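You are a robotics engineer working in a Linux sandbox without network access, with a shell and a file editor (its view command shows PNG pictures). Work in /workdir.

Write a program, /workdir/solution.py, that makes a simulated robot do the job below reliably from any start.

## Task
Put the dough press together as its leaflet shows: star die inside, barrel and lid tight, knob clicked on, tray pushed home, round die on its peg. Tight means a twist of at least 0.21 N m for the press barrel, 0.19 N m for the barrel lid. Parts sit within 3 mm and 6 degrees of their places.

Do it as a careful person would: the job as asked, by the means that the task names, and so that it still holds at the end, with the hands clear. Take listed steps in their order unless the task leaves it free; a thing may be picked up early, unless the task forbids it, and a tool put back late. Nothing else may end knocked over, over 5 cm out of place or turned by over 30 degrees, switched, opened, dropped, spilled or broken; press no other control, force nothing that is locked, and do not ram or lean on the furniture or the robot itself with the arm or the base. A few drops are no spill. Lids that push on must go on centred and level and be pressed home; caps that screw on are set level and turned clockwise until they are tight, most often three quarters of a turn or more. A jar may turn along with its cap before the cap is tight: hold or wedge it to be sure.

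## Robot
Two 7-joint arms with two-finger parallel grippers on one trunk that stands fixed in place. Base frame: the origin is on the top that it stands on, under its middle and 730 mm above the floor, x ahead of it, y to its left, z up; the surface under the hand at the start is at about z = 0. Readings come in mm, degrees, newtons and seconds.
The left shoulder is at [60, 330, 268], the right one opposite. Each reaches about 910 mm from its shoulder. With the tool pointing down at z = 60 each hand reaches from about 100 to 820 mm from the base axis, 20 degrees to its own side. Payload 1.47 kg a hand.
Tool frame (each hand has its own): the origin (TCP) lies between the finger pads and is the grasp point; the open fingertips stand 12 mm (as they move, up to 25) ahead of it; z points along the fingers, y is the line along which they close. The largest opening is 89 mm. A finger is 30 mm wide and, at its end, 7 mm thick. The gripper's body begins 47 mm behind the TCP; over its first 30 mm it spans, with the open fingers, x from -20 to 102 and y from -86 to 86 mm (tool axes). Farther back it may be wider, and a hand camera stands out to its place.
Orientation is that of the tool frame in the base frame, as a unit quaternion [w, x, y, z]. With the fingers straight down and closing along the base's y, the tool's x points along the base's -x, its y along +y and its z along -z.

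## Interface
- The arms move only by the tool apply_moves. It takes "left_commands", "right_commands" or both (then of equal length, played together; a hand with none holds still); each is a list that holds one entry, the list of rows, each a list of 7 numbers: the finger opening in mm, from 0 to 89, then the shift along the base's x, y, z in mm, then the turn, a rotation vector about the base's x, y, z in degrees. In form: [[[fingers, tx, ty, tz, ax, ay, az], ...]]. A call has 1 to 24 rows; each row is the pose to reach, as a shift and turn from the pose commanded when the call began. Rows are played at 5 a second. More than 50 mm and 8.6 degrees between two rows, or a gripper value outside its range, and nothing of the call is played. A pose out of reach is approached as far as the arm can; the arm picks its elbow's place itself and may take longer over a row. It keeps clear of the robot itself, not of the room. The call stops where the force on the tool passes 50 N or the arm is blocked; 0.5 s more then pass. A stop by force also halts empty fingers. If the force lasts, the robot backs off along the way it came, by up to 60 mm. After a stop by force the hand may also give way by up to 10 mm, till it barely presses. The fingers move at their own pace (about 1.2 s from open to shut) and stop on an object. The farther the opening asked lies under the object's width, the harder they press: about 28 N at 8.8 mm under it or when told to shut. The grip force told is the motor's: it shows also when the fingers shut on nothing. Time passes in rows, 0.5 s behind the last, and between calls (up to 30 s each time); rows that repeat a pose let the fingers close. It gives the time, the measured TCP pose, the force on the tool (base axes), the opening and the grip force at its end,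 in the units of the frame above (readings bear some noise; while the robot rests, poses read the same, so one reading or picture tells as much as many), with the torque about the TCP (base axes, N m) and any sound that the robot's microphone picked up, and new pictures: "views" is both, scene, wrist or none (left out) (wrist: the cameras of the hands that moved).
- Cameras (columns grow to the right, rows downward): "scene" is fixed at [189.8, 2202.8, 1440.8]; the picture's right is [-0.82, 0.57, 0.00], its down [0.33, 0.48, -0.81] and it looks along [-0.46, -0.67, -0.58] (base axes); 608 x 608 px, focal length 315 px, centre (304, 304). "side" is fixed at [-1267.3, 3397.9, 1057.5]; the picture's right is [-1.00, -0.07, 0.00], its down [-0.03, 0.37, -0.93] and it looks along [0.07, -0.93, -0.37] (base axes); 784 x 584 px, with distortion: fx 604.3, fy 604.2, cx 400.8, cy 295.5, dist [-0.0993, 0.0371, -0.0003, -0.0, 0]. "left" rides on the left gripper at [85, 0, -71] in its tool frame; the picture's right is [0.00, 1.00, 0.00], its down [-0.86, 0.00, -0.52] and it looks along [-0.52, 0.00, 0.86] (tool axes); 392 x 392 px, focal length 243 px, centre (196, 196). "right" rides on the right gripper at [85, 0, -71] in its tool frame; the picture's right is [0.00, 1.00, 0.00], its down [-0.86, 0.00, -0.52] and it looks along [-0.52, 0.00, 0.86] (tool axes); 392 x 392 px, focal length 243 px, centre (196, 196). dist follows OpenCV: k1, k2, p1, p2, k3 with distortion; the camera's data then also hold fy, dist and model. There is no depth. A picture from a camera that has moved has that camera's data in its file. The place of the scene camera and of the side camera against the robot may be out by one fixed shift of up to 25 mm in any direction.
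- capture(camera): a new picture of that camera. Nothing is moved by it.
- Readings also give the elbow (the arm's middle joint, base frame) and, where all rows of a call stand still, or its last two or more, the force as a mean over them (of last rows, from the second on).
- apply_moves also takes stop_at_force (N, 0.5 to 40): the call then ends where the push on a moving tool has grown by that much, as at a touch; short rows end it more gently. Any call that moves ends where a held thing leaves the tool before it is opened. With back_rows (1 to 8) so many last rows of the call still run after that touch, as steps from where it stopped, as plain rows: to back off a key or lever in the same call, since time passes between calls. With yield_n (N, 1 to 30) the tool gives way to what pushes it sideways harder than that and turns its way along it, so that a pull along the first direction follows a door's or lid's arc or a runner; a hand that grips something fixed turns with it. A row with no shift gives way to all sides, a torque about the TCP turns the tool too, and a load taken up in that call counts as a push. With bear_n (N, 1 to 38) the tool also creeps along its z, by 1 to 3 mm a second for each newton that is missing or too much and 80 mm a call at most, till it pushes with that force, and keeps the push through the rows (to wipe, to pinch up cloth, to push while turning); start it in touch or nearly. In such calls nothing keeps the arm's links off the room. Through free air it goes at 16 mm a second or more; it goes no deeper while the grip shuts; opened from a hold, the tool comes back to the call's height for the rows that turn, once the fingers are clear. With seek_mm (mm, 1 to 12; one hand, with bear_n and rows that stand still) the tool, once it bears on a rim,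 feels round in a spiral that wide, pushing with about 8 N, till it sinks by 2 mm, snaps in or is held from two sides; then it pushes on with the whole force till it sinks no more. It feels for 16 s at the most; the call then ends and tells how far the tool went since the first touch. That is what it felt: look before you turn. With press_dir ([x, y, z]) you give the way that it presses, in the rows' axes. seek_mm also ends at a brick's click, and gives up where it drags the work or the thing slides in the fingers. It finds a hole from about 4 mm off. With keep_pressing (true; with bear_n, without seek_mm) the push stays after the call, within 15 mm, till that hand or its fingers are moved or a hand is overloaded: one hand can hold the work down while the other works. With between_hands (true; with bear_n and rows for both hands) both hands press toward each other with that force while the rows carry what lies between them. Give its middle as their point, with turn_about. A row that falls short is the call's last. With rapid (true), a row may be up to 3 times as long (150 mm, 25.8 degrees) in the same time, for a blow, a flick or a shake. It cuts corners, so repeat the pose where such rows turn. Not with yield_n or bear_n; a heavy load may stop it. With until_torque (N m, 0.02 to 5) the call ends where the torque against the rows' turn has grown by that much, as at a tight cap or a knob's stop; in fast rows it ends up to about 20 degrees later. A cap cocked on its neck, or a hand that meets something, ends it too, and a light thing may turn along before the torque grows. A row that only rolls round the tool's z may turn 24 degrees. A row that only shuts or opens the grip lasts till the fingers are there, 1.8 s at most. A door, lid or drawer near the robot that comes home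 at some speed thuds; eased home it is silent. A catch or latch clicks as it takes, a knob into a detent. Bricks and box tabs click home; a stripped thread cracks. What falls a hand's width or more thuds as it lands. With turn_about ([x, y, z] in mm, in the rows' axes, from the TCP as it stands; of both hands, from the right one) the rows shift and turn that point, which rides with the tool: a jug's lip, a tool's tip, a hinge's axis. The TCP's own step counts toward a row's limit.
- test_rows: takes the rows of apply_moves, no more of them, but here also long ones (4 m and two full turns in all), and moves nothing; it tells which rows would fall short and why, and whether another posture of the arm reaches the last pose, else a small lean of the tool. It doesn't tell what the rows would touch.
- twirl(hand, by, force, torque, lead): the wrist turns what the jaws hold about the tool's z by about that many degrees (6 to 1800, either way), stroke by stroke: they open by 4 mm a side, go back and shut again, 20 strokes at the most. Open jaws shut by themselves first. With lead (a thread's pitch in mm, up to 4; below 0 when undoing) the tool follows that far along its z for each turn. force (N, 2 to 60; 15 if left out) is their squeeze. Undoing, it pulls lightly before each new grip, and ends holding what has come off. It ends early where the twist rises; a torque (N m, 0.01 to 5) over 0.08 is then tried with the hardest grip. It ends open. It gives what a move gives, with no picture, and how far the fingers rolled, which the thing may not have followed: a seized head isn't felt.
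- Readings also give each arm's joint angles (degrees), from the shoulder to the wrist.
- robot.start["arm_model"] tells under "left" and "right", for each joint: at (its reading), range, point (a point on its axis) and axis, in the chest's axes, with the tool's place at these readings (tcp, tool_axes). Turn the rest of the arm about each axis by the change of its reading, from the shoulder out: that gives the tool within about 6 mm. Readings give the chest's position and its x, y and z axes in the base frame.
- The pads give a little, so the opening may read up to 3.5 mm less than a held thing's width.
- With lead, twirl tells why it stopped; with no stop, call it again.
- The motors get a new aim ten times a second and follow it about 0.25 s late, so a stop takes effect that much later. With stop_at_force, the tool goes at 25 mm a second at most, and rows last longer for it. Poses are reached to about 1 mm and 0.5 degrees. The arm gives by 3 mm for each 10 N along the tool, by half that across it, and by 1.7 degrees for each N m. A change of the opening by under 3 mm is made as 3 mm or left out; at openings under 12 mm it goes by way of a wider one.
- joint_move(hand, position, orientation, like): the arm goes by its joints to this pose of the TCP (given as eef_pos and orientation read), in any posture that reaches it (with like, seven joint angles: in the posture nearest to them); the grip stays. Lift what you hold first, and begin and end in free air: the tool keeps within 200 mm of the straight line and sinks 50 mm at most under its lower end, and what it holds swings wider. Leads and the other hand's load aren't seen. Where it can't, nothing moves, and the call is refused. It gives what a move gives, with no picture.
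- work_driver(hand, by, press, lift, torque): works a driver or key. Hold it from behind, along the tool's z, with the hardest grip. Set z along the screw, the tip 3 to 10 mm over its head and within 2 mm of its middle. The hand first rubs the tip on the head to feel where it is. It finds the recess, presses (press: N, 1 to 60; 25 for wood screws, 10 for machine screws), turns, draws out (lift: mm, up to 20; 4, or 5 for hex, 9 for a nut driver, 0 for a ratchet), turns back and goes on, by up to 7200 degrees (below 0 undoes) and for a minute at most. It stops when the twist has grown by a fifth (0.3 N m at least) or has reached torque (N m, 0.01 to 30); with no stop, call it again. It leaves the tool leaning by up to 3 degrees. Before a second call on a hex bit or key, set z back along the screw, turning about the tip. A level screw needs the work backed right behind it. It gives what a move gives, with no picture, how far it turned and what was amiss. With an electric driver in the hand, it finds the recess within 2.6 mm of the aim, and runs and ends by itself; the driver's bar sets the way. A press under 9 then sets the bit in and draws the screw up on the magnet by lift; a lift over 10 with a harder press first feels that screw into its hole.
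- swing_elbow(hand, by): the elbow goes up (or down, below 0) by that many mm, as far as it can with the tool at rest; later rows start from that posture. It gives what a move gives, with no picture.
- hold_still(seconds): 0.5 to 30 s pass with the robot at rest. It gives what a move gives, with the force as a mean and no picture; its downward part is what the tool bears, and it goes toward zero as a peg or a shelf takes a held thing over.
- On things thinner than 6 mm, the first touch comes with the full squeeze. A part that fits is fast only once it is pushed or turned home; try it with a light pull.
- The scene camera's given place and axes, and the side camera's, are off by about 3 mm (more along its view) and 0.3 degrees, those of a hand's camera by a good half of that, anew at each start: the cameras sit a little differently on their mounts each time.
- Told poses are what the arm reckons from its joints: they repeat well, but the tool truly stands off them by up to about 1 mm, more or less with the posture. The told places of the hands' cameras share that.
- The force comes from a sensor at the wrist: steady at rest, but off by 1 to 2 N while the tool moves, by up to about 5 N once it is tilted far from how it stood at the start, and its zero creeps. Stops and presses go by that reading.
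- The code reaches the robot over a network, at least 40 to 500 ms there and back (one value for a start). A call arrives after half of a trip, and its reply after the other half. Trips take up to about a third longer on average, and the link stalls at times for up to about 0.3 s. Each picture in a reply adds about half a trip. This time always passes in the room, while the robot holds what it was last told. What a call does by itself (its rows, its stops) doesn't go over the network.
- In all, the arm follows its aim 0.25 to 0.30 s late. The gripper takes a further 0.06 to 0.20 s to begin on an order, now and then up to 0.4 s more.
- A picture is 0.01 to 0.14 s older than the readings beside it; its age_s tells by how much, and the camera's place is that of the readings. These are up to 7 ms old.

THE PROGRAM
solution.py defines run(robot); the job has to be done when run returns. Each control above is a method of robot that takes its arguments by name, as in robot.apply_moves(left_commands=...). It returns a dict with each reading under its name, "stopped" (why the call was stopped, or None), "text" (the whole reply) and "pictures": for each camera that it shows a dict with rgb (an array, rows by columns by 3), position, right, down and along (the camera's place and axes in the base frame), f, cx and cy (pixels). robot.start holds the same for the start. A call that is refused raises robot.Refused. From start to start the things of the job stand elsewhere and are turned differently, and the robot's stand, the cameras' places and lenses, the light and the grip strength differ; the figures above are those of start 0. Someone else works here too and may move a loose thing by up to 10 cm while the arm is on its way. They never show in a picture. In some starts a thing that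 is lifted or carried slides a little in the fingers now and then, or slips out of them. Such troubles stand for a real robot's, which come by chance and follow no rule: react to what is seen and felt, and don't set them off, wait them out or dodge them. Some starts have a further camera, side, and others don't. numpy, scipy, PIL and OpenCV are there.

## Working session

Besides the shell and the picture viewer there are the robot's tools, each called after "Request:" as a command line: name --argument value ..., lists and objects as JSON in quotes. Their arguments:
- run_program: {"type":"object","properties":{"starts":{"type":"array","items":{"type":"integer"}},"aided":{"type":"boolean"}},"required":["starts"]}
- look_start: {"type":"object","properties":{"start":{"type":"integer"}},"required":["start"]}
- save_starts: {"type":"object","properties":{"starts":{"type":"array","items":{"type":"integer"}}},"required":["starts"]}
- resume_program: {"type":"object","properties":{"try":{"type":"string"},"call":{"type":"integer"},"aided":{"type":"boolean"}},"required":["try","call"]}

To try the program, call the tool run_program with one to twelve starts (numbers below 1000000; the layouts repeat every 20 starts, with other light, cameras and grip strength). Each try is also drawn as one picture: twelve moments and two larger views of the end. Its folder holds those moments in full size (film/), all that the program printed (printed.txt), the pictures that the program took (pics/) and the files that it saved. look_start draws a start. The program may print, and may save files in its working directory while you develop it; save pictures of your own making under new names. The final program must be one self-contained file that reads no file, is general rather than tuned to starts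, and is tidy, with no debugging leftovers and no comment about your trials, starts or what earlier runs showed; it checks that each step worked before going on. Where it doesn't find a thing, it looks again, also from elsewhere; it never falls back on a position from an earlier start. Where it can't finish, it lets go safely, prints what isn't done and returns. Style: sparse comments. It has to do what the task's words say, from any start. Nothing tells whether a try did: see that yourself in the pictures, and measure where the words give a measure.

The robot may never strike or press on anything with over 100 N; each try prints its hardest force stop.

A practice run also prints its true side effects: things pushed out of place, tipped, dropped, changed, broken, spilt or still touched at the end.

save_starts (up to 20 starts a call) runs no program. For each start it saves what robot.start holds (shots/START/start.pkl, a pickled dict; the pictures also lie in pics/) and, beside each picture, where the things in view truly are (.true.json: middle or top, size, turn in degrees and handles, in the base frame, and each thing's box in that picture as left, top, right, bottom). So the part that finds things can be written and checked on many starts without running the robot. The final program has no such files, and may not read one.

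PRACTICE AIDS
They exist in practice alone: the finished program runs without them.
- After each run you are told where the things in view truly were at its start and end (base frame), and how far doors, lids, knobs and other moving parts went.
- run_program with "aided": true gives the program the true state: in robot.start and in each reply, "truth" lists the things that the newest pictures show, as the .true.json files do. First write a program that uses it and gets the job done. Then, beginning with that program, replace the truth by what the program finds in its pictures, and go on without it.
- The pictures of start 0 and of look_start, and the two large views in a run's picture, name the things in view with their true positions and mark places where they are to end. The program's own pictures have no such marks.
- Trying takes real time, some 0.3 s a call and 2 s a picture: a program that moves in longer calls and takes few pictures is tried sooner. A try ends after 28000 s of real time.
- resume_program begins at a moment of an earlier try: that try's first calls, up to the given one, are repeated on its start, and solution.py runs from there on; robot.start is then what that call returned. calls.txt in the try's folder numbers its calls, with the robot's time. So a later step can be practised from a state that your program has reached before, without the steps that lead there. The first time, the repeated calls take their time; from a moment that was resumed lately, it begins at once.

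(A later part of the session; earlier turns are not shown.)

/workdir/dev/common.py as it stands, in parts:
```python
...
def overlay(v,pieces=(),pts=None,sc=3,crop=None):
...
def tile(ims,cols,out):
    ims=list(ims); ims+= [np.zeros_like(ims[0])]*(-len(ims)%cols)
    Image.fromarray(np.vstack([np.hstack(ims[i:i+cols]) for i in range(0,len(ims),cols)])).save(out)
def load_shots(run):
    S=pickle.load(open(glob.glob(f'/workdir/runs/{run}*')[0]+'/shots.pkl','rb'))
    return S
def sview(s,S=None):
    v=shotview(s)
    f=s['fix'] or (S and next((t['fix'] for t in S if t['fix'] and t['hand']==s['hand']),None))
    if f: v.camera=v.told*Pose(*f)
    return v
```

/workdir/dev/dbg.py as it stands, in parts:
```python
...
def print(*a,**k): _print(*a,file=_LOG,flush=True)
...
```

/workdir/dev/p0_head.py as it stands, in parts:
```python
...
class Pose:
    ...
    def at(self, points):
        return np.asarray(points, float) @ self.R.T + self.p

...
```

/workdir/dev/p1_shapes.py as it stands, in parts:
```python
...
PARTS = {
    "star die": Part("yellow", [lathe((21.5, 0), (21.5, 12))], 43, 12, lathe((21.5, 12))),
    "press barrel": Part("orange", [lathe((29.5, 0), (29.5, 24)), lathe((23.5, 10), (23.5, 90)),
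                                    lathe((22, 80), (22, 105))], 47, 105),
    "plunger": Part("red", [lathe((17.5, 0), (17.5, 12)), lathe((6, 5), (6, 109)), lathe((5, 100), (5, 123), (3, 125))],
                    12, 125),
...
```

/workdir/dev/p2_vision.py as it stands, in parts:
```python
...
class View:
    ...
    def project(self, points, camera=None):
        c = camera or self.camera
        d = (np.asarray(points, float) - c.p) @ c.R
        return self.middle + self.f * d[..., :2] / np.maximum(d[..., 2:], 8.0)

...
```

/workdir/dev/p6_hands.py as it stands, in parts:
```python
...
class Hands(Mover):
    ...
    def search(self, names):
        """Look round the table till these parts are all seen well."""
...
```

Request:
run_program --starts '[0,2,3,4,5,6,7,8]' --aided true

```text
start 0: the program ran to its end; ended at 1291 s after 709 calls; force stops 0; side effects: none; picture: runs/009_start0/film.png
truly, at the start (base frame, mm): star die middle [334.0, 78.0, 6.0], turned -93.0 degrees; plunger middle [592.0, 159.0, 63.0], turned -108.0 degrees; catch tray middle [356.0, 174.0, 13.0], turned 66.0 degrees; round die middle [313.0, -283.0, 6.0], turned 31.0 degrees; press barrel middle [218.0, -258.0, 27.0], turned -98.0 degrees; barrel lid middle [182.0, -82.0, 10.0], turned 133.0 degrees; palm knob middle [368.0, -413.0, 15.0], turned -84.0 degrees; dough press leaflet middle [591.0, -113.0, 133.0], turned -90.0 degrees; caddy handle middle [460.0, 430.0, 67.0], turned -90.0 degrees; dye pot middle [360.0, 420.0, 29.0], turned -90.0 degrees
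truly, at the end (base frame, mm): star die middle [370.0, -71.0, 90.0], turned -93.0 degrees; plunger middle [370.0, -70.0, 159.0], turned 168.0 degrees; catch tray middle [348.0, -73.0, 29.0], turned 91.0 degrees; round die middle [340.0, -174.0, 18.0], turned -70.0 degrees; press barrel middle [370.0, -70.0, 127.0], turned -17.0 degrees; barrel lid middle [370.0, -70.0, 176.0], turned 131.0 degrees; palm knob middle [370.0, -70.0, 224.0], turned 22.0 degrees; dough press leaflet middle [591.0, -113.0, 133.0], turned -90.0 degrees

start 2: the program ran to its end; ended at 597 s after 300 calls; force stops 0; side effects: none; picture: runs/009_start2/film.png
truly, at the start (base frame, mm): star die middle [215.0, 63.0, 6.0], turned -129.0 degrees; plunger middle [467.0, 272.0, 63.0], turned 31.0 degrees; catch tray middle [206.0, 205.0, 13.0], turned -65.0 degrees; round die middle [456.0, -203.0, 6.0], turned -140.0 degrees; press barrel middle [226.0, -77.0, 27.0], turned -98.0 degrees; barrel lid middle [364.0, 199.0, 10.0], turned -157.0 degrees; palm knob middle [289.0, -326.0, 15.0], turned 155.0 degrees; dough press leaflet middle [613.0, -34.0, 133.0], turned -89.0 degrees
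truly, at the end (base frame, mm): plunger middle [370.0, 30.0, 159.0], turned 1.0 degrees; catch tray middle [348.0, 30.0, 25.0], turned 90.0 degrees; round die middle [340.0, -74.0, 18.0], turned -19.0 degrees; press barrel middle [370.0, 30.0, 127.0], turned -104.0 degrees; barrel lid middle [370.0, 30.0, 176.0], turned -161.0 degrees; palm knob middle [370.0, 30.0, 224.0], turned -115.0 degrees; dough press leaflet middle [613.0, -34.0, 133.0], turned -89.0 degrees; caddy handle middle [460.0, 530.0, 67.0], turned -90.0 degrees; dye pot middle [360.0, 520.0, 29.0], turned -90.0 degrees; dye pot middle [360.0, 620.0, 29.0], turned -90.0 degrees; pot lid middle [260.0, 520.0, 11.0], turned -90.0 degrees

start 3: the program ran to its end; ended at 759 s after 391 calls; force stops 0; side effects: none; picture: runs/009_start3/film.png
truly, at the start (base frame, mm): star die middle [320.0, 165.0, 6.0], turned 169.0 degrees; plunger middle [396.0, 80.0, 63.0], turned -175.0 degrees; catch tray middle [178.0, -199.0, 13.0], turned -34.0 degrees; round die middle [324.0, -15.0, 6.0], turned 162.0 degrees; press barrel middle [210.0, -549.0, 27.0], turned 18.0 degrees; barrel lid middle [415.0, -31.0, 10.0], turned -5.0 degrees; palm knob middle [260.0, -377.0, 15.0], turned -123.0 degrees; dough press leaflet middle [586.0, -180.0, 133.0], turned -92.0 degrees; caddy handle middle [460.0, 330.0, 67.0], turned -90.0 degrees; dye pot middle [360.0, 320.0, 29.0], turned -90.0 degrees
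truly, at the end (base frame, mm): star die middle [370.0, -169.0, 90.0], turned 168.0 degrees; plunger middle [370.0, -169.0, 159.0], turned -173.0 degrees; catch tray middle [349.0, -170.0, 25.0], turned 90.0 degrees; round die middle [340.0, -274.0, 18.0], turned -49.0 degrees; press barrel middle [370.0, -170.0, 127.0], turned -77.0 degrees; barrel lid middle [370.0, -170.0, 176.0], turned 5.0 degrees; palm knob middle [370.0, -169.0, 224.0], turned 12.0 degrees; dough press leaflet middle [586.0, -180.0, 133.0], turned -92.0 degrees

start 4: the program ran to its end; ended at 532 s after 296 calls; force stops 0; side effects: none; picture: runs/009_start4/film.png
truly, at the start (base frame, mm): star die middle [419.0, 213.0, 6.0], turned 40.0 degrees; plunger middle [481.0, -8.0, 63.0], turned 49.0 degrees; catch tray middle [200.0, 274.0, 13.0], turned 147.0 degrees; round die middle [488.0, -160.0, 6.0], turned 86.0 degrees; press barrel middle [349.0, -278.0, 27.0], turned 178.0 degrees; barrel lid middle [242.0, -133.0, 10.0], turned -85.0 degrees; dough press leaflet middle [624.0, 10.0, 133.0], turned -90.0 degrees; caddy handle middle [460.0, 530.0, 67.0], turned -90.0 degrees; dye pot middle [360.0, 520.0, 29.0], turned -90.0 degrees; pot lid middle [260.0, 520.0, 11.0], turned -90.0 degrees
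truly, at the end (base frame, mm): star die middle [371.0, 30.0, 90.0], turned -5.0 degrees; plunger middle [369.0, 30.0, 159.0], turned 34.0 degrees; catch tray middle [347.0, 30.0, 25.0], turned -90.0 degrees; round die middle [340.0, -74.0, 18.0], turned -169.0 degrees; press barrel middle [370.0, 30.0, 127.0], turned -14.0 degrees; barrel lid middle [370.0, 30.0, 176.0], turned -76.0 degrees; palm knob middle [369.0, 30.0, 224.0], turned -89.0 degrees; dough press leaflet middle [624.0, 10.0, 133.0], turned -90.0 degrees

start 5: the program ran to its end; ended at 650 s after 328 calls; force stops 0; side effects: none; picture: runs/009_start5/film.png
truly, at the start (base frame, mm): star die middle [225.0, 19.0, 6.0], turned -96.0 degrees; plunger middle [473.0, 113.0, 63.0], turned -163.0 degrees; catch tray middle [176.0, 142.0, 13.0], turned -157.0 degrees; round die middle [144.0, -96.0, 6.0], turned 8.0 degrees; press barrel middle [362.0, -248.0, 27.0], turned -161.0 degrees; barrel lid middle [477.0, 354.0, 10.0], turned -132.0 degrees; palm knob middle [221.0, -100.0, 15.0], turned 10.0 degrees; dough press leaflet middle [624.0, 10.0, 133.0], turned -90.0 degrees
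truly, at the end (base frame, mm):

start 6: the program ran to its end; ended at 603 s after 301 calls; force stops 0; side effects: none; picture: runs/009_start6/film.png
truly, at the start (base frame, mm): star die middle [356.0, 218.0, 6.0], turned 54.0 degrees; plunger middle [467.0, 50.0, 63.0], turned -32.0 degrees; catch tray middle [535.0, 373.0, 13.0], turned 110.0 degrees; round die middle [299.0, -194.0, 6.0], turned -34.0 degrees; press barrel middle [398.0, -329.0, 27.0], turned 29.0 degrees; barrel lid middle [378.0, 382.0, 10.0], turned 69.0 degrees; palm knob middle [365.0, -118.0, 15.0], turned 38.0 degrees; dough press leaflet middle [621.0, 62.0, 133.0], turned -88.0 degrees; caddy handle middle [460.0, 580.0, 67.0], turned -90.0 degrees; dye pot middle [360.0, 570.0, 29.0], turned -90.0 degrees
truly, at the end (base frame, mm): star die middle [370.0, 80.0, 90.0], turned 68.0 degrees; plunger middle [369.0, 80.0, 159.0], turned -17.0 degrees; catch tray middle [347.0, 80.0, 25.0], turned -90.0 degrees; round die middle [339.0, -24.0, 18.0], turned 89.0 degrees; press barrel middle [370.0, 80.0, 127.0], turned -52.0 degrees; barrel lid middle [370.0, 80.0, 176.0], turned 19.0 degrees; palm knob middle [369.0, 80.0, 224.0], turned 83.0 degrees; dough press leaflet middle [621.0, 62.0, 133.0], turned -88.0 degrees

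start 7: the program ran to its end; ended at 604 s after 301 calls; force stops 0; side effects: none; picture: runs/009_start7/film.png
truly, at the start (base frame, mm): star die middle [470.0, 263.0, 6.0], turned -170.0 degrees; plunger middle [483.0, 128.0, 63.0], turned 11.0 degrees; catch tray middle [227.0, 237.0, 13.0], turned -81.0 degrees; round die middle [287.0, -186.0, 6.0], turned 134.0 degrees; press barrel middle [411.0, -242.0, 27.0], turned 126.0 degrees; barrel lid middle [214.0, 51.0, 10.0], turned 8.0 degrees; palm knob middle [480.0, -125.0, 15.0], turned -79.0 degrees; dough press leaflet middle [624.0, 10.0, 133.0], turned -90.0 degrees; caddy handle middle [460.0, 530.0, 67.0], turned -90.0 degrees; dye pot middle [360.0, 520.0, 29.0], turned -90.0 degrees
truly, at the end (base frame, mm): star die middle [370.0, 31.0, 90.0], turned 161.0 degrees; plunger middle [370.0, 30.0, 159.0], turned -4.0 degrees; catch tray middle [348.0, 31.0, 25.0], turned 90.0 degrees; round die middle [339.0, -74.0, 18.0], turned 149.0 degrees; press barrel middle [370.0, 30.0, 127.0], turned 121.0 degrees; barrel lid middle [370.0, 30.0, 176.0], turned -20.0 degrees; dough press leaflet middle [624.0, 10.0, 133.0], turned -90.0 degrees

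start 8: the program ran to its end; ended at 622 s after 325 calls; force stops 0; side effects: none; picture: runs/009_start8/film.png
truly, at the start (base frame, mm): star die middle [294.0, 181.0, 6.0], turned 106.0 degrees; plunger middle [189.0, 386.0, 63.0], turned -159.0 degrees; catch tray middle [356.0, 356.0, 13.0], turned -106.0 degrees; press barrel middle [382.0, -243.0, 27.0], turned 174.0 degrees; barrel lid middle [604.0, 262.0, 10.0], turned 163.0 degrees; dough press leaflet middle [569.0, -51.0, 133.0], turned -90.0 degrees; caddy handle middle [460.0, 530.0, 67.0], turned -90.0 degrees; dye pot middle [360.0, 520.0, 29.0], turned -90.0 degrees
truly, at the end (base frame, mm): plunger middle [369.0, 30.0, 159.0], turned -174.0 degrees; catch tray middle [348.0, 30.0, 25.0], turned 90.0 degrees; round die middle [340.0, -74.0, 18.0], turned -44.0 degrees; press barrel middle [370.0, 30.0, 127.0], turned 15.0 degrees; barrel lid middle [370.0, 30.0, 176.0], turned 104.0 degrees; palm knob middle [369.0, 30.0, 224.0], turned -66.0 degrees; dough press leaflet middle [569.0, -51.0, 133.0], turned -90.0 degrees
```

```bash
cd /workdir; cat > dev/rep.py <<'E'
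import sys,glob,re,numpy as np
for d in sorted(glob.glob(f'/workdir/runs/{sys.argv[1]}*'),key=lambda d:int(d.split('start')[1])):
    print('==',d.split('/')[-1]); last=None; feet=[]
    for l in open(d+'/log.txt'):
        l=l.rstrip()
        m=re.search(r'^(\d+) shot(\d+) (\w+) (\S+) HELD (.*) off\(tool\) \[(.*)\] tilt (\d+) vs (\d+)',l)
        if m:
            o=np.array(m[6].split(),float)
            if np.abs(o).max()>2.2 or abs(int(m[7])-int(m[8]))>2: print('  held',m[1],'shot',m[2],m[4].split('<')[2:4],m[5],o,m[7],m[8])
        elif l.startswith('FOOT'):
            feet.append(l.split('[')[0].split()[-1][:4]+':'+l.split('[')[1].split(']')[0].split()[0 if 'tray' in l and float(l.split('[')[1].split()[0])>-60 else 2])
        elif re.search('TROUBLE|REFUSED|Error|heard|out of reach|left the|seek',l) or ('stopped' in l and 'as much as was asked' not in l and 'rose to the torque' not in l):
            print('  ',re.sub(r' (q|M)\[[^]]*\]|: the force on the tool changed.*asked','',l)[:int(sys.argv[2]) if len(sys.argv)>2 else 230])
    print('  ',' '.join(feet))
E
python3 dev/rep.py 009
```

```text
== 009_start0
   77 t123.2 r line<pick<move<stand_up<fetch {'stop_at_force': 8} p[ 216.6 -267.5   67. ] tilt55.0 F[0.1 0.4 0.8] w65.3/0.1 !! right hand out of reach, approached as far as the arm can: row 4 (row 4: the arm would meet the robot's bo
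   78 t126.0 r grip<pick<move<stand_up<fetch  p[ 217.6 -267.8   69.2] tilt55.3 F[ 0.  -0.1  4. ] w30.7/4.8 !! stopped in row 2 (right hand): the held thing left the tool; the commanded pose is now the measured one
   90 t144.1 r line<pick<move<stand_up<fetch {'stop_at_force': 8} p[ 217.1 -267.8   67.2] tilt55.0 F[0.2 0.3 0.9] w65.3/0.1 !! right hand out of reach, approached as far as the arm can: row 4 (row 4: the arm would meet the robot's bo
   91 t146.5 r grip<pick<move<stand_up<fetch  p[ 217.7 -268.1   67.9] tilt55.2 F[0.4 0.1 1.8] w33.3/1.0 !! stopped in row 1 (right hand): the held thing left the tool; the commanded pose is now the measured one
   104 t165.1 r line<pick<move<stand_up<fetch {'stop_at_force': 8} p[ 221.  -268.5   65.2] tilt55.0 F[0.2 0.3 0.7] w65.3/0.1 !! right hand out of reach, approached as far as the arm can: row 4 (row 4: the arm would meet the robot's b
   105 t167.7 r grip<pick<move<stand_up<fetch  p[ 221.5 -268.9   65.7] tilt54.9 F[0.4 0.6 1.2] w36.5/3.9 !! stopped in row 2 (right hand): the held thing left the tool; the commanded pose is now the measured one
   117 t185.2 r line<pick<move<stand_up<fetch {'stop_at_force': 8} p[ 221.6 -268.4   64.8] tilt55.3 F[0.2 0.2 0.8] w64.6/0.1 !! right hand out of reach, approached as far as the arm can: row 4 (row 4: the arm would meet the robot's b
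   131 t206.5 r line<pick<move<stand_up<fetch {'stop_at_force': 8} p[ 221.6 -267.9   64.8] tilt54.9 F[0.3 0.2 0.7] w65.3/0.1 !! right hand out of reach, approached as far as the arm can: row 4 (row 4: the arm would meet the robot's b
   144 t226.0 r line<pick<move<stand_up<fetch {'stop_at_force': 8} p[ 222.2 -267.4   64.7] tilt54.9 F[0.2 0.2 0.8] w64.3/0.1 !! right hand out of reach, approached as far as the arm can: row 4 (row 4: the arm would meet the robot's b
   157 t245.9 r line<pick<move<stand_up<fetch {'stop_at_force': 8} p[ 221.7 -268.3   64.5] tilt55.1 F[0.3 0.2 0.9] w65.3/0.0 !! right hand out of reach, approached as far as the arm can: row 4 (row 4: the arm would meet the robot's b
   170 t265.8 r line<pick<move<stand_up<fetch {'stop_at_force': 8} p[ 222.2 -267.4   64.7] tilt55.1 F[0.4 0.1 0.9] w64.3/0.1 !! right hand out of reach, approached as far as the arm can: row 4 (row 4: the arm would meet the robot's b
   TROUBLE the press barrel could not be taken
   184 t286.8 r line<pick<move<stand_up<fetch {'stop_at_force': 8} p[ 222.2 -267.7   63.9] tilt55.1 F[0.4 0.  0.9] w64.3/0.0 !! right hand out of reach, approached as far as the arm can: row 5 (row 5: the arm would meet the robot's b
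   197 t308.3 r line<pick<move<stand_up<fetch {'stop_at_force': 8} p[ 221.6 -268.1   64.6] tilt55.0 F[ 0.6 -0.1  1. ] w64.3/0.0 !! right hand out of reach, approached as far as the arm can: row 4 (row 4: the arm would meet the robot'
   211 t329.6 r line<pick<move<stand_up<fetch {'stop_at_force': 8} p[ 222.1 -267.    63.7] tilt55.0 F[0.5 0.2 1. ] w64.6/0.1 !! right hand out of reach, approached as far as the arm can: row 5 (row 5: the arm would meet the robot's b
   225 t351.3 r line<pick<move<stand_up<fetch {'stop_at_force': 8} p[ 221.7 -266.8   64.3] tilt55.2 F[0.5 0.1 1. ] w64.3/0.0 !! right hand out of reach, approached as far as the arm can: row 5 (row 5: the arm would meet the robot's b
   238 t371.6 r line<pick<move<stand_up<fetch {'stop_at_force': 8} p[ 222.3 -267.1   63.9] tilt55.1 F[ 0.7 -0.1  1. ] w65.3/0.1 !! right hand out of reach, approached as far as the arm can: row 5 (row 5: the arm would meet the robot'
   251 t391.8 r line<pick<move<stand_up<fetch {'stop_at_force': 8} p[ 222.  -266.7   63.5] tilt55.0 F[0.6 0.  0.9] w65.3/0.1 !! right hand out of reach, approached as far as the arm can: row 5 (row 5: the arm would meet the robot's b
   265 t414.5 r line<pick<move<stand_up<fetch {'stop_at_force': 8} p[ 222.9 -266.    63. ] tilt55.0 F[0.7 0.2 1.3] w64.6/0.1 !! right hand out of reach, approached as far as the arm can: row 5 (row 5: the arm would meet the robot's b
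   278 t435.0 r line<pick<move<stand_up<fetch {'stop_at_force': 8} p[ 223.3 -265.9   62.4] tilt54.9 F[ 0.4 -0.2  1.2] w64.6/0.0 !! right hand out of reach, approached as far as the arm can: row 5 (row 5: the arm would meet the robot'
   TROUBLE the press barrel could not be taken
   292 t457.8 r line<pick<move<stand_up<fetch {'stop_at_force': 8} p[ 223.3 -266.2   62.4] tilt54.9 F[ 0.5 -0.3  1.2] w64.3/0.1 !! right hand out of reach, approached as far as the arm can: row 5 (row 5: the arm would meet the robot'
   305 t478.5 r line<pick<move<stand_up<fetch {'stop_at_force': 8} p[ 223.9 -266.5   62.5] tilt54.8 F[ 0.7 -0.3  1.1] w64.6/0.0 !! right hand out of reach, approached as far as the arm can: row 5 (row 5: the arm would meet the robot'
   318 t499.6 r line<pick<move<stand_up<fetch {'stop_at_force': 8} p[ 224.3 -266.3   61.6] tilt55.0 F[0.7 0.  1.2] w64.3/0.0 !! right hand out of reach, approached as far as the arm can: row 5 (row 5: the arm would meet the robot's b
   332 t521.5 r line<pick<move<stand_up<fetch {'stop_at_force': 8} p[ 224.3 -265.4   60.6] tilt55.0 F[ 0.8 -0.2  1.3] w64.3/0.0 !! right hand out of reach, approached as far as the arm can: row 5 (row 5: the arm would meet the robot'
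   346 t542.5 r line<pick<move<stand_up<fetch {'stop_at_force': 8} p[ 224.9 -265.5   60.7] tilt54.8 F[ 0.8 -0.3  1.3] w64.6/0.0 !! right hand out of reach, approached as far as the arm can: row 5 (row 5: the arm would meet the robot'
  held 461 shot 80 ['pick', 'fetch'] plunger [ 2.5 -0.4 -0.5] 0 0
  held 468 shot 81 ['check_hold', 'lower'] plunger [ 1.5 -0.6  7.5] 1 0
  held 471 shot 82 ['check_hold', 'lower'] plunger [ 2.5 -0.5  8.6] 1 0
  held 476 shot 83 ['check_hold', 'lower'] plunger [1.8 0.1 7.7] 1 0
   477 t827.6 l lower<drop_in<attempt {'bear_n': 8, 'seek_mm': 4} p[369.7 -72.6 220.1] tilt0.2 F[0.1 1.8 7.2] w12.5/27.8 !! the left tool went since the first touch: [0.8, -0.2, -1.3]
  held 481 shot 84 ['check_hold', 'lower'] plunger [ 2.  -1.3  6.5] 2 0
   482 t849.5 l lower<drop_in<attempt {'bear_n': 8, 'seek_mm': 4} p[369.1 -73.  218.8] tilt0.4 F[-0.3  2.8  7.9] w12.5/28.0 !! the left tool went since the first touch: [0.3, -0.2, -1.4]
  held 486 shot 85 ['check_hold', 'lower'] plunger [ 2.3 -0.5  5.2] 2 0
   487 t871.5 l lower<drop_in<attempt {'bear_n': 8, 'seek_mm': 4} p[366.7 -72.8 217.2] tilt0.2 F[-1.4  1.6  7.7] w12.5/28.4 !! the left tool went since the first touch: [-2.1, 0.4, -1.5]
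   TROUBLE the plunger did not go down into its place
  held 491 shot 86 ['attempt'] plunger [ 3.6 -0.7  3.7] 1 0
  held 496 shot 87 ['check_hold', 'set_down'] plunger [ 3.5 -0.6  5.8] 1 0
  held 520 shot 92 ['check_hold', 'lower'] plunger [ 2.3 -0.8  0. ] 0 0
   525 t933.1 l lower<drop_in<attempt {'bear_n': 8, 'seek_mm': 4} p[369.9 -70.4 215.4] tilt0.5 F[ 0.6  0.5 -0.1] w12.2/27.5 !! the left tool went since the first touch: [-0.2, 1.0, -79.7]
  held 587 shot 106 ['check_hold', 'lower'] palm knob [-2.4 -0.1 -0.3] 0 0
   602 t1117.6 r line<click_on<attempt {'stop_at_force': 33} p[371.2 -69.8 262.5] tilt1.4 F[ 0.5 -0.6  3.9] w0.0/22.8 !! heard: snap | stopped in row 16 (right hand); the commanded pose now lies on the row's line, as far along as the
  held 620 shot 113 ['pick', 'fetch'] catch tray [-2.9  0.9  1.1] 0 0
  held 627 shot 114 ['check_hold', 'slide_in'] catch tray [-3.4  0.6  0.9] 0 0
  held 630 shot 115 ['check_hold', 'slide_in'] catch tray [-3.   0.4  1.5] 0 0
  held 636 shot 116 ['check_hold', 'slide_in'] catch tray [-2.9  0.3  1.3] 0 0
   662 t1217.3 l follow<travel<fetch<lower<drop_in  p[ 343.4 -182.3  188.3] tilt1.7 F[ 0.  -0.4 -0.2] w29.1/0.0 like-err5 !! heard: thud | stopped (left hand): the held thing left the tool; the commanded pose is now the measured one
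   TROUBLE the left arm was stopped: stopped (left hand): the held thing left the tool; the commanded pose is now the measured one
  held 692 shot 127 ['pick', 'fetch'] round die [-1.2  0.5  0. ] 180 0
  held 698 shot 128 ['check_hold', 'lower'] round die [-0.9 -0.6 -0.5] 180 0
  held 701 shot 129 ['check_hold', 'lower'] round die [-0.7 -0.7  0.3] 180 0
  held 705 shot 130 ['check_hold', 'lower'] round die [-1.8 -0.7 -0.3] 180 0
   die:84. barr:80.7 barr:74.7 plun:104.2 plun:103. plun:101.7 plun:178.4 plun:96. lid:172.2 lid:167.1 knob:210.5 befo:0.4 afte:-0.7 tray:19.7 tray:-24.7 die:11.7
== 009_start2
  held 148 shot 30 ['check_hold', 'lower'] plunger [ 2.9 -0.2 -0.1] 0 0
   227 t480.0 l line<click_on<attempt {'stop_at_force': 33} p[370.1  29.5 262.5] tilt0.5 F[0.4 0.  2. ] w0.0/22.6 !! heard: snap | stopped in row 16 (left hand); the commanded pose now lies on the row's line, as far along as the tool
   die:84.9 barr:80.5 barr:74.8 plun:96.1 lid:172.2 lid:167.5 knob:210.8 befo:0.7 afte:-0.6 tray:11.9 tray:-23.3 die:12.
== 009_start3
   70 t114.8 r lower<drop_in<attempt {'bear_n': 8, 'seek_mm': 4} p[ 370.  -167.8  112.8] tilt0.5 F[ 0.7 -0.4  0.5] w42.4/28.1 !! the right tool went since the first touch: [-1.1, 1.0, -0.6] | stopped in row 3 (right hand): it sank an
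  held 98 shot 22 ['check_hold', 'set_down'] press barrel [ 0.7 -0.4 -0.6] 3 0
  held 121 shot 26 ['check_hold', 'lower'] press barrel [-1.  -0.1  2.5] 1 0
  held 124 shot 27 ['check_hold', 'lower'] press barrel [0.1 0.2 2.9] 1 0
  held 128 shot 28 ['check_hold', 'lower'] press barrel [-0.3 -0.2  2.9] 0 0
   129 t213.8 r lower<screw_on<attempt {'bear_n': 8, 'seek_mm': 4} p[ 369.7 -169.6  168.1] tilt1.1 F[ 3.8 -3.2 10.7] w45.1/28.2 !! the right tool went since the first touch: [-0.5, 0.1, -0.6]
  held 133 shot 29 ['check_hold', 'lower'] press barrel [-0.1 -0.3  2.4] 0 1
   134 t223.3 r lower<screw_on<attempt {'bear_n': 8, 'seek_mm': 4} p[ 369.7 -169.7  168. ] tilt1.3 F[ 0.5  0.7 -0.7] w45.1/28.4 !! the right tool went since the first touch: [-0.1, -0.1, -0.1] | stopped in row 3 (right hand): it sank
   139 t245.0 r lower<screw_on<attempt {'bear_n': 8, 'seek_mm': 4} p[ 371.8 -171.2  167.7] tilt1.4 F[0.7 0.2 2.4] w45.6/28.1 !! the right tool went since the first touch: [1.5, -1.6, -0.3]
   TROUBLE the press barrel did not go down into its place
  held 149 shot 32 ['check_hold', 'set_down'] press barrel [0.5 0.1 0.7] 3 0
   243 t462.6 l lower<screw_on<attempt {'bear_n': 8, 'seek_mm': 4} p[ 370.1 -170.1  196.3] tilt0.2 F[-1.5  2.6  8.7] w55.6/27.6 !! the left tool went since the first touch: [0.0, 0.1, -0.9]
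  held 294 shot 62 ['check_hold', 'lower'] palm knob [-2.4  0.2  0.4] 0 0
   309 t620.4 r line<click_on<attempt {'stop_at_force': 33} p[ 371.1 -170.7  262.3] tilt0.6 F[ 0.2 -0.5  1.4] w0.0/21.9 !! heard: snap | stopped in row 15 (right hand); the commanded pose now lies on the row's line, as far along as t
   TROUBLE no clear way for the left arm
   383 t749.6 r lower<drop_in<attempt {'bear_n': 8, 'seek_mm': 4} p[ 339.7 -275.7   38.6] tilt0.5 F[ 0.6 -1.8 -0.1] w43.2/27.8 !! the right tool went since the first touch: [-1.0, -0.5, -0.1] | stopped in row 3 (right hand): it sank 
   die:85.3 die:83.9 barr:83.4 barr:82.9 barr:82.7 barr:80.7 barr:74.8 plun:96. lid:176.9 lid:171.1 lid:166.6 knob:210.8 befo:0.5 afte:-0.8 tray:12.1 tray:-22.8 die:36.2 die:11.5
== 009_start4
  held 146 shot 31 ['check_hold', 'lower'] plunger [ 2.3 -0.3 -0.6] 0 0
   222 t427.3 l line<click_on<attempt {'stop_at_force': 33} p[370.5  29.4 263.5] tilt0.6 F[-0.6  0.   2.1] w0.0/21.9 !! heard: snap | stopped in row 16 (left hand); the commanded pose now lies on the row's line, as far along as the t
   die:84. barr:80.6 barr:74.9 plun:96. lid:172. lid:165.8 knob:210.9 befo:1.4 afte:0.4 tray:19.3 tray:-22.7 die:12.1
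== 009_start5
   228 t485.1 l line<click_on<attempt {'stop_at_force': 33} p[370.5  28.8 262.8] tilt0.1 F[0.1 0.6 2.5] w0.0/21.0 !! heard: snap | stopped in row 16 (left hand); the commanded pose now lies on the row's line, as far along as the tool
   249 t519.4 l follow<travel<fetch<slide_in<attempt  p[236.1 -76.5 301.9] tilt18.4 F[0.4 0.1 0. ] w42.0/0.0 like-err1 !! heard: thud | stopped (left hand): the held thing left the tool; the commanded pose is now the measured one
   TROUBLE the left arm was stopped: stopped (left hand): the held thing left the tool; the commanded pose is now the measured one
  held 252 shot 52 ['attempt'] catch tray [120.2  49.8 278. ] 180 36
  held 272 shot 56 ['pick', 'fetch'] catch tray [-3.3  0.2  1.9] 180 0
  held 279 shot 57 ['check_hold', 'slide_in'] catch tray [-2.3  0.4  2. ] 180 0
  held 282 shot 58 ['check_hold', 'slide_in'] catch tray [-2.2  0.6  2.2] 180 0
  held 288 shot 59 ['check_hold', 'slide_in'] catch tray [-2.5 -0.3  1. ] 180 0
   die:84.4 barr:81. barr:74.8 plun:96.2 lid:171.9 lid:166.7 knob:210.4 befo:0.6 afte:-0.3 tray:11.9 tray:-24.8 die:12.
== 009_start6
  held 86 shot 19 ['check_hold', 'set_down'] press barrel [-0.8  0.  -2.6] 5 0
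   226 t479.4 l line<click_on<attempt {'stop_at_force': 33} p[371.5  79.1 263.1] tilt1.0 F[-0.9  0.4  2.5] w0.0/23.3 !! heard: snap | stopped in row 17 (left hand); the commanded pose now lies on the row's line, as far along as the t
  held 290 shot 59 ['check_hold', 'lower'] round die [-2.8  0.5  0.1] 0 0
   die:83.8 barr:80.8 barr:75.5 plun:96.1 lid:172.3 lid:166.6 knob:210.4 befo:1. afte:0.1 tray:18.8 tray:-22.4 die:12.1
== 009_start7
   223 t474.9 l line<click_on<attempt {'stop_at_force': 33} p[370.   29.1 262.7] tilt0.5 F[-0.4  0.6  1.5] w0.0/21.1 !! heard: snap | stopped in row 16 (left hand); the commanded pose now lies on the row's line, as far along as the t
   die:84.1 barr:80.4 barr:74.7 plun:96.1 lid:172.2 lid:166.5 knob:210.5 befo:0.8 afte:-0.3 tray:11.9 tray:-22.5 die:12.3
== 009_start8
  held 70 shot 16 ['check_hold', 'lower'] star die [-2.5  0.2  0.3] 0 1
   256 t516.7 l line<click_on<attempt {'stop_at_force': 33} p[370.9  28.5 263. ] tilt0.5 F[-0.1  0.3  1.9] w0.0/22.9 !! heard: snap | stopped in row 16 (left hand); the commanded pose now lies on the row's line, as far along as the t
  held 314 shot 65 ['check_hold', 'lower'] round die [-2.3  0.7  0. ] 0 0
   die:84.1 barr:80.7 barr:75. plun:96.4 lid:171.8 lid:165.8 knob:210.6 befo:0.9 afte:-0.2 tray:11.5 tray:-22.2 die:11.8
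```

```bash
cd /workdir && cat > /tmp/a.py <<'E'
exec(open('/workdir/dev/common.py').read())
ims=[]
def add(run,k,name=None,sc=3.2):
    S=load_shots(run); s=S[k]; v=sview(s,S)
    if s['load']: name=s['load'][0]; P=v.tool*Pose(*s['load'][1:])
    else: P=Pose(*s['parts'][name])
    c=v.project(P.at([0,0,PARTS[name].height*0.5]))
    im=overlay(v,[],sc=sc,crop=(c,440)); ims.append((255*(im/255.)**0.7).astype(np.uint8))
def first(run,name,n=0):
    return [k for k,s in enumerate(load_shots(run)) if s['load'] and s['load'][0]==name][n]
add('009_start0',127); add('009_start0',126,'round die',5); add('009_start2',first('009_start2','round die')); add('009_start2',first('009_start2','round die')-1,'round die',5)
add('009_start5',55,'catch tray',2.2); add('009_start5',56,sc=2.6); add('009_start2',first('009_start2','catch tray')-1,'catch tray',2.2); add('009_start2',first('009_start2','catch tray'),sc=2.6)
add('009_start2',first('009_start2','palm knob',1),sc=4); add('009_start2',first('009_start2','barrel lid',1)); add('009_start2',first('009_start2','plunger',1),sc=2.4); add('009_start0',81,sc=2.4)
tile(ims,4,'v/a.png')
E
python3 /tmp/a.py; grep -h "^stand" runs/009*/log.txt
```

```text
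stand [369.5 -72.    0. ] 0.04928447961007245
stand [369.9  30.    0. ] 0.043958899233589185
stand [ 370.5 -170.5    0. ] 0.08455297155983692
stand [369.8  29.4   0. ] -0.007791821096834595
stand [370.2  29.    0. ] 0.025240080480030614
stand [369.7  80.1   0. ] -0.06347144333896594
stand [369.7  30.2   0. ] 0.06888531675524955
stand [369.8  29.7   0. ] 0.10575849962525902
```

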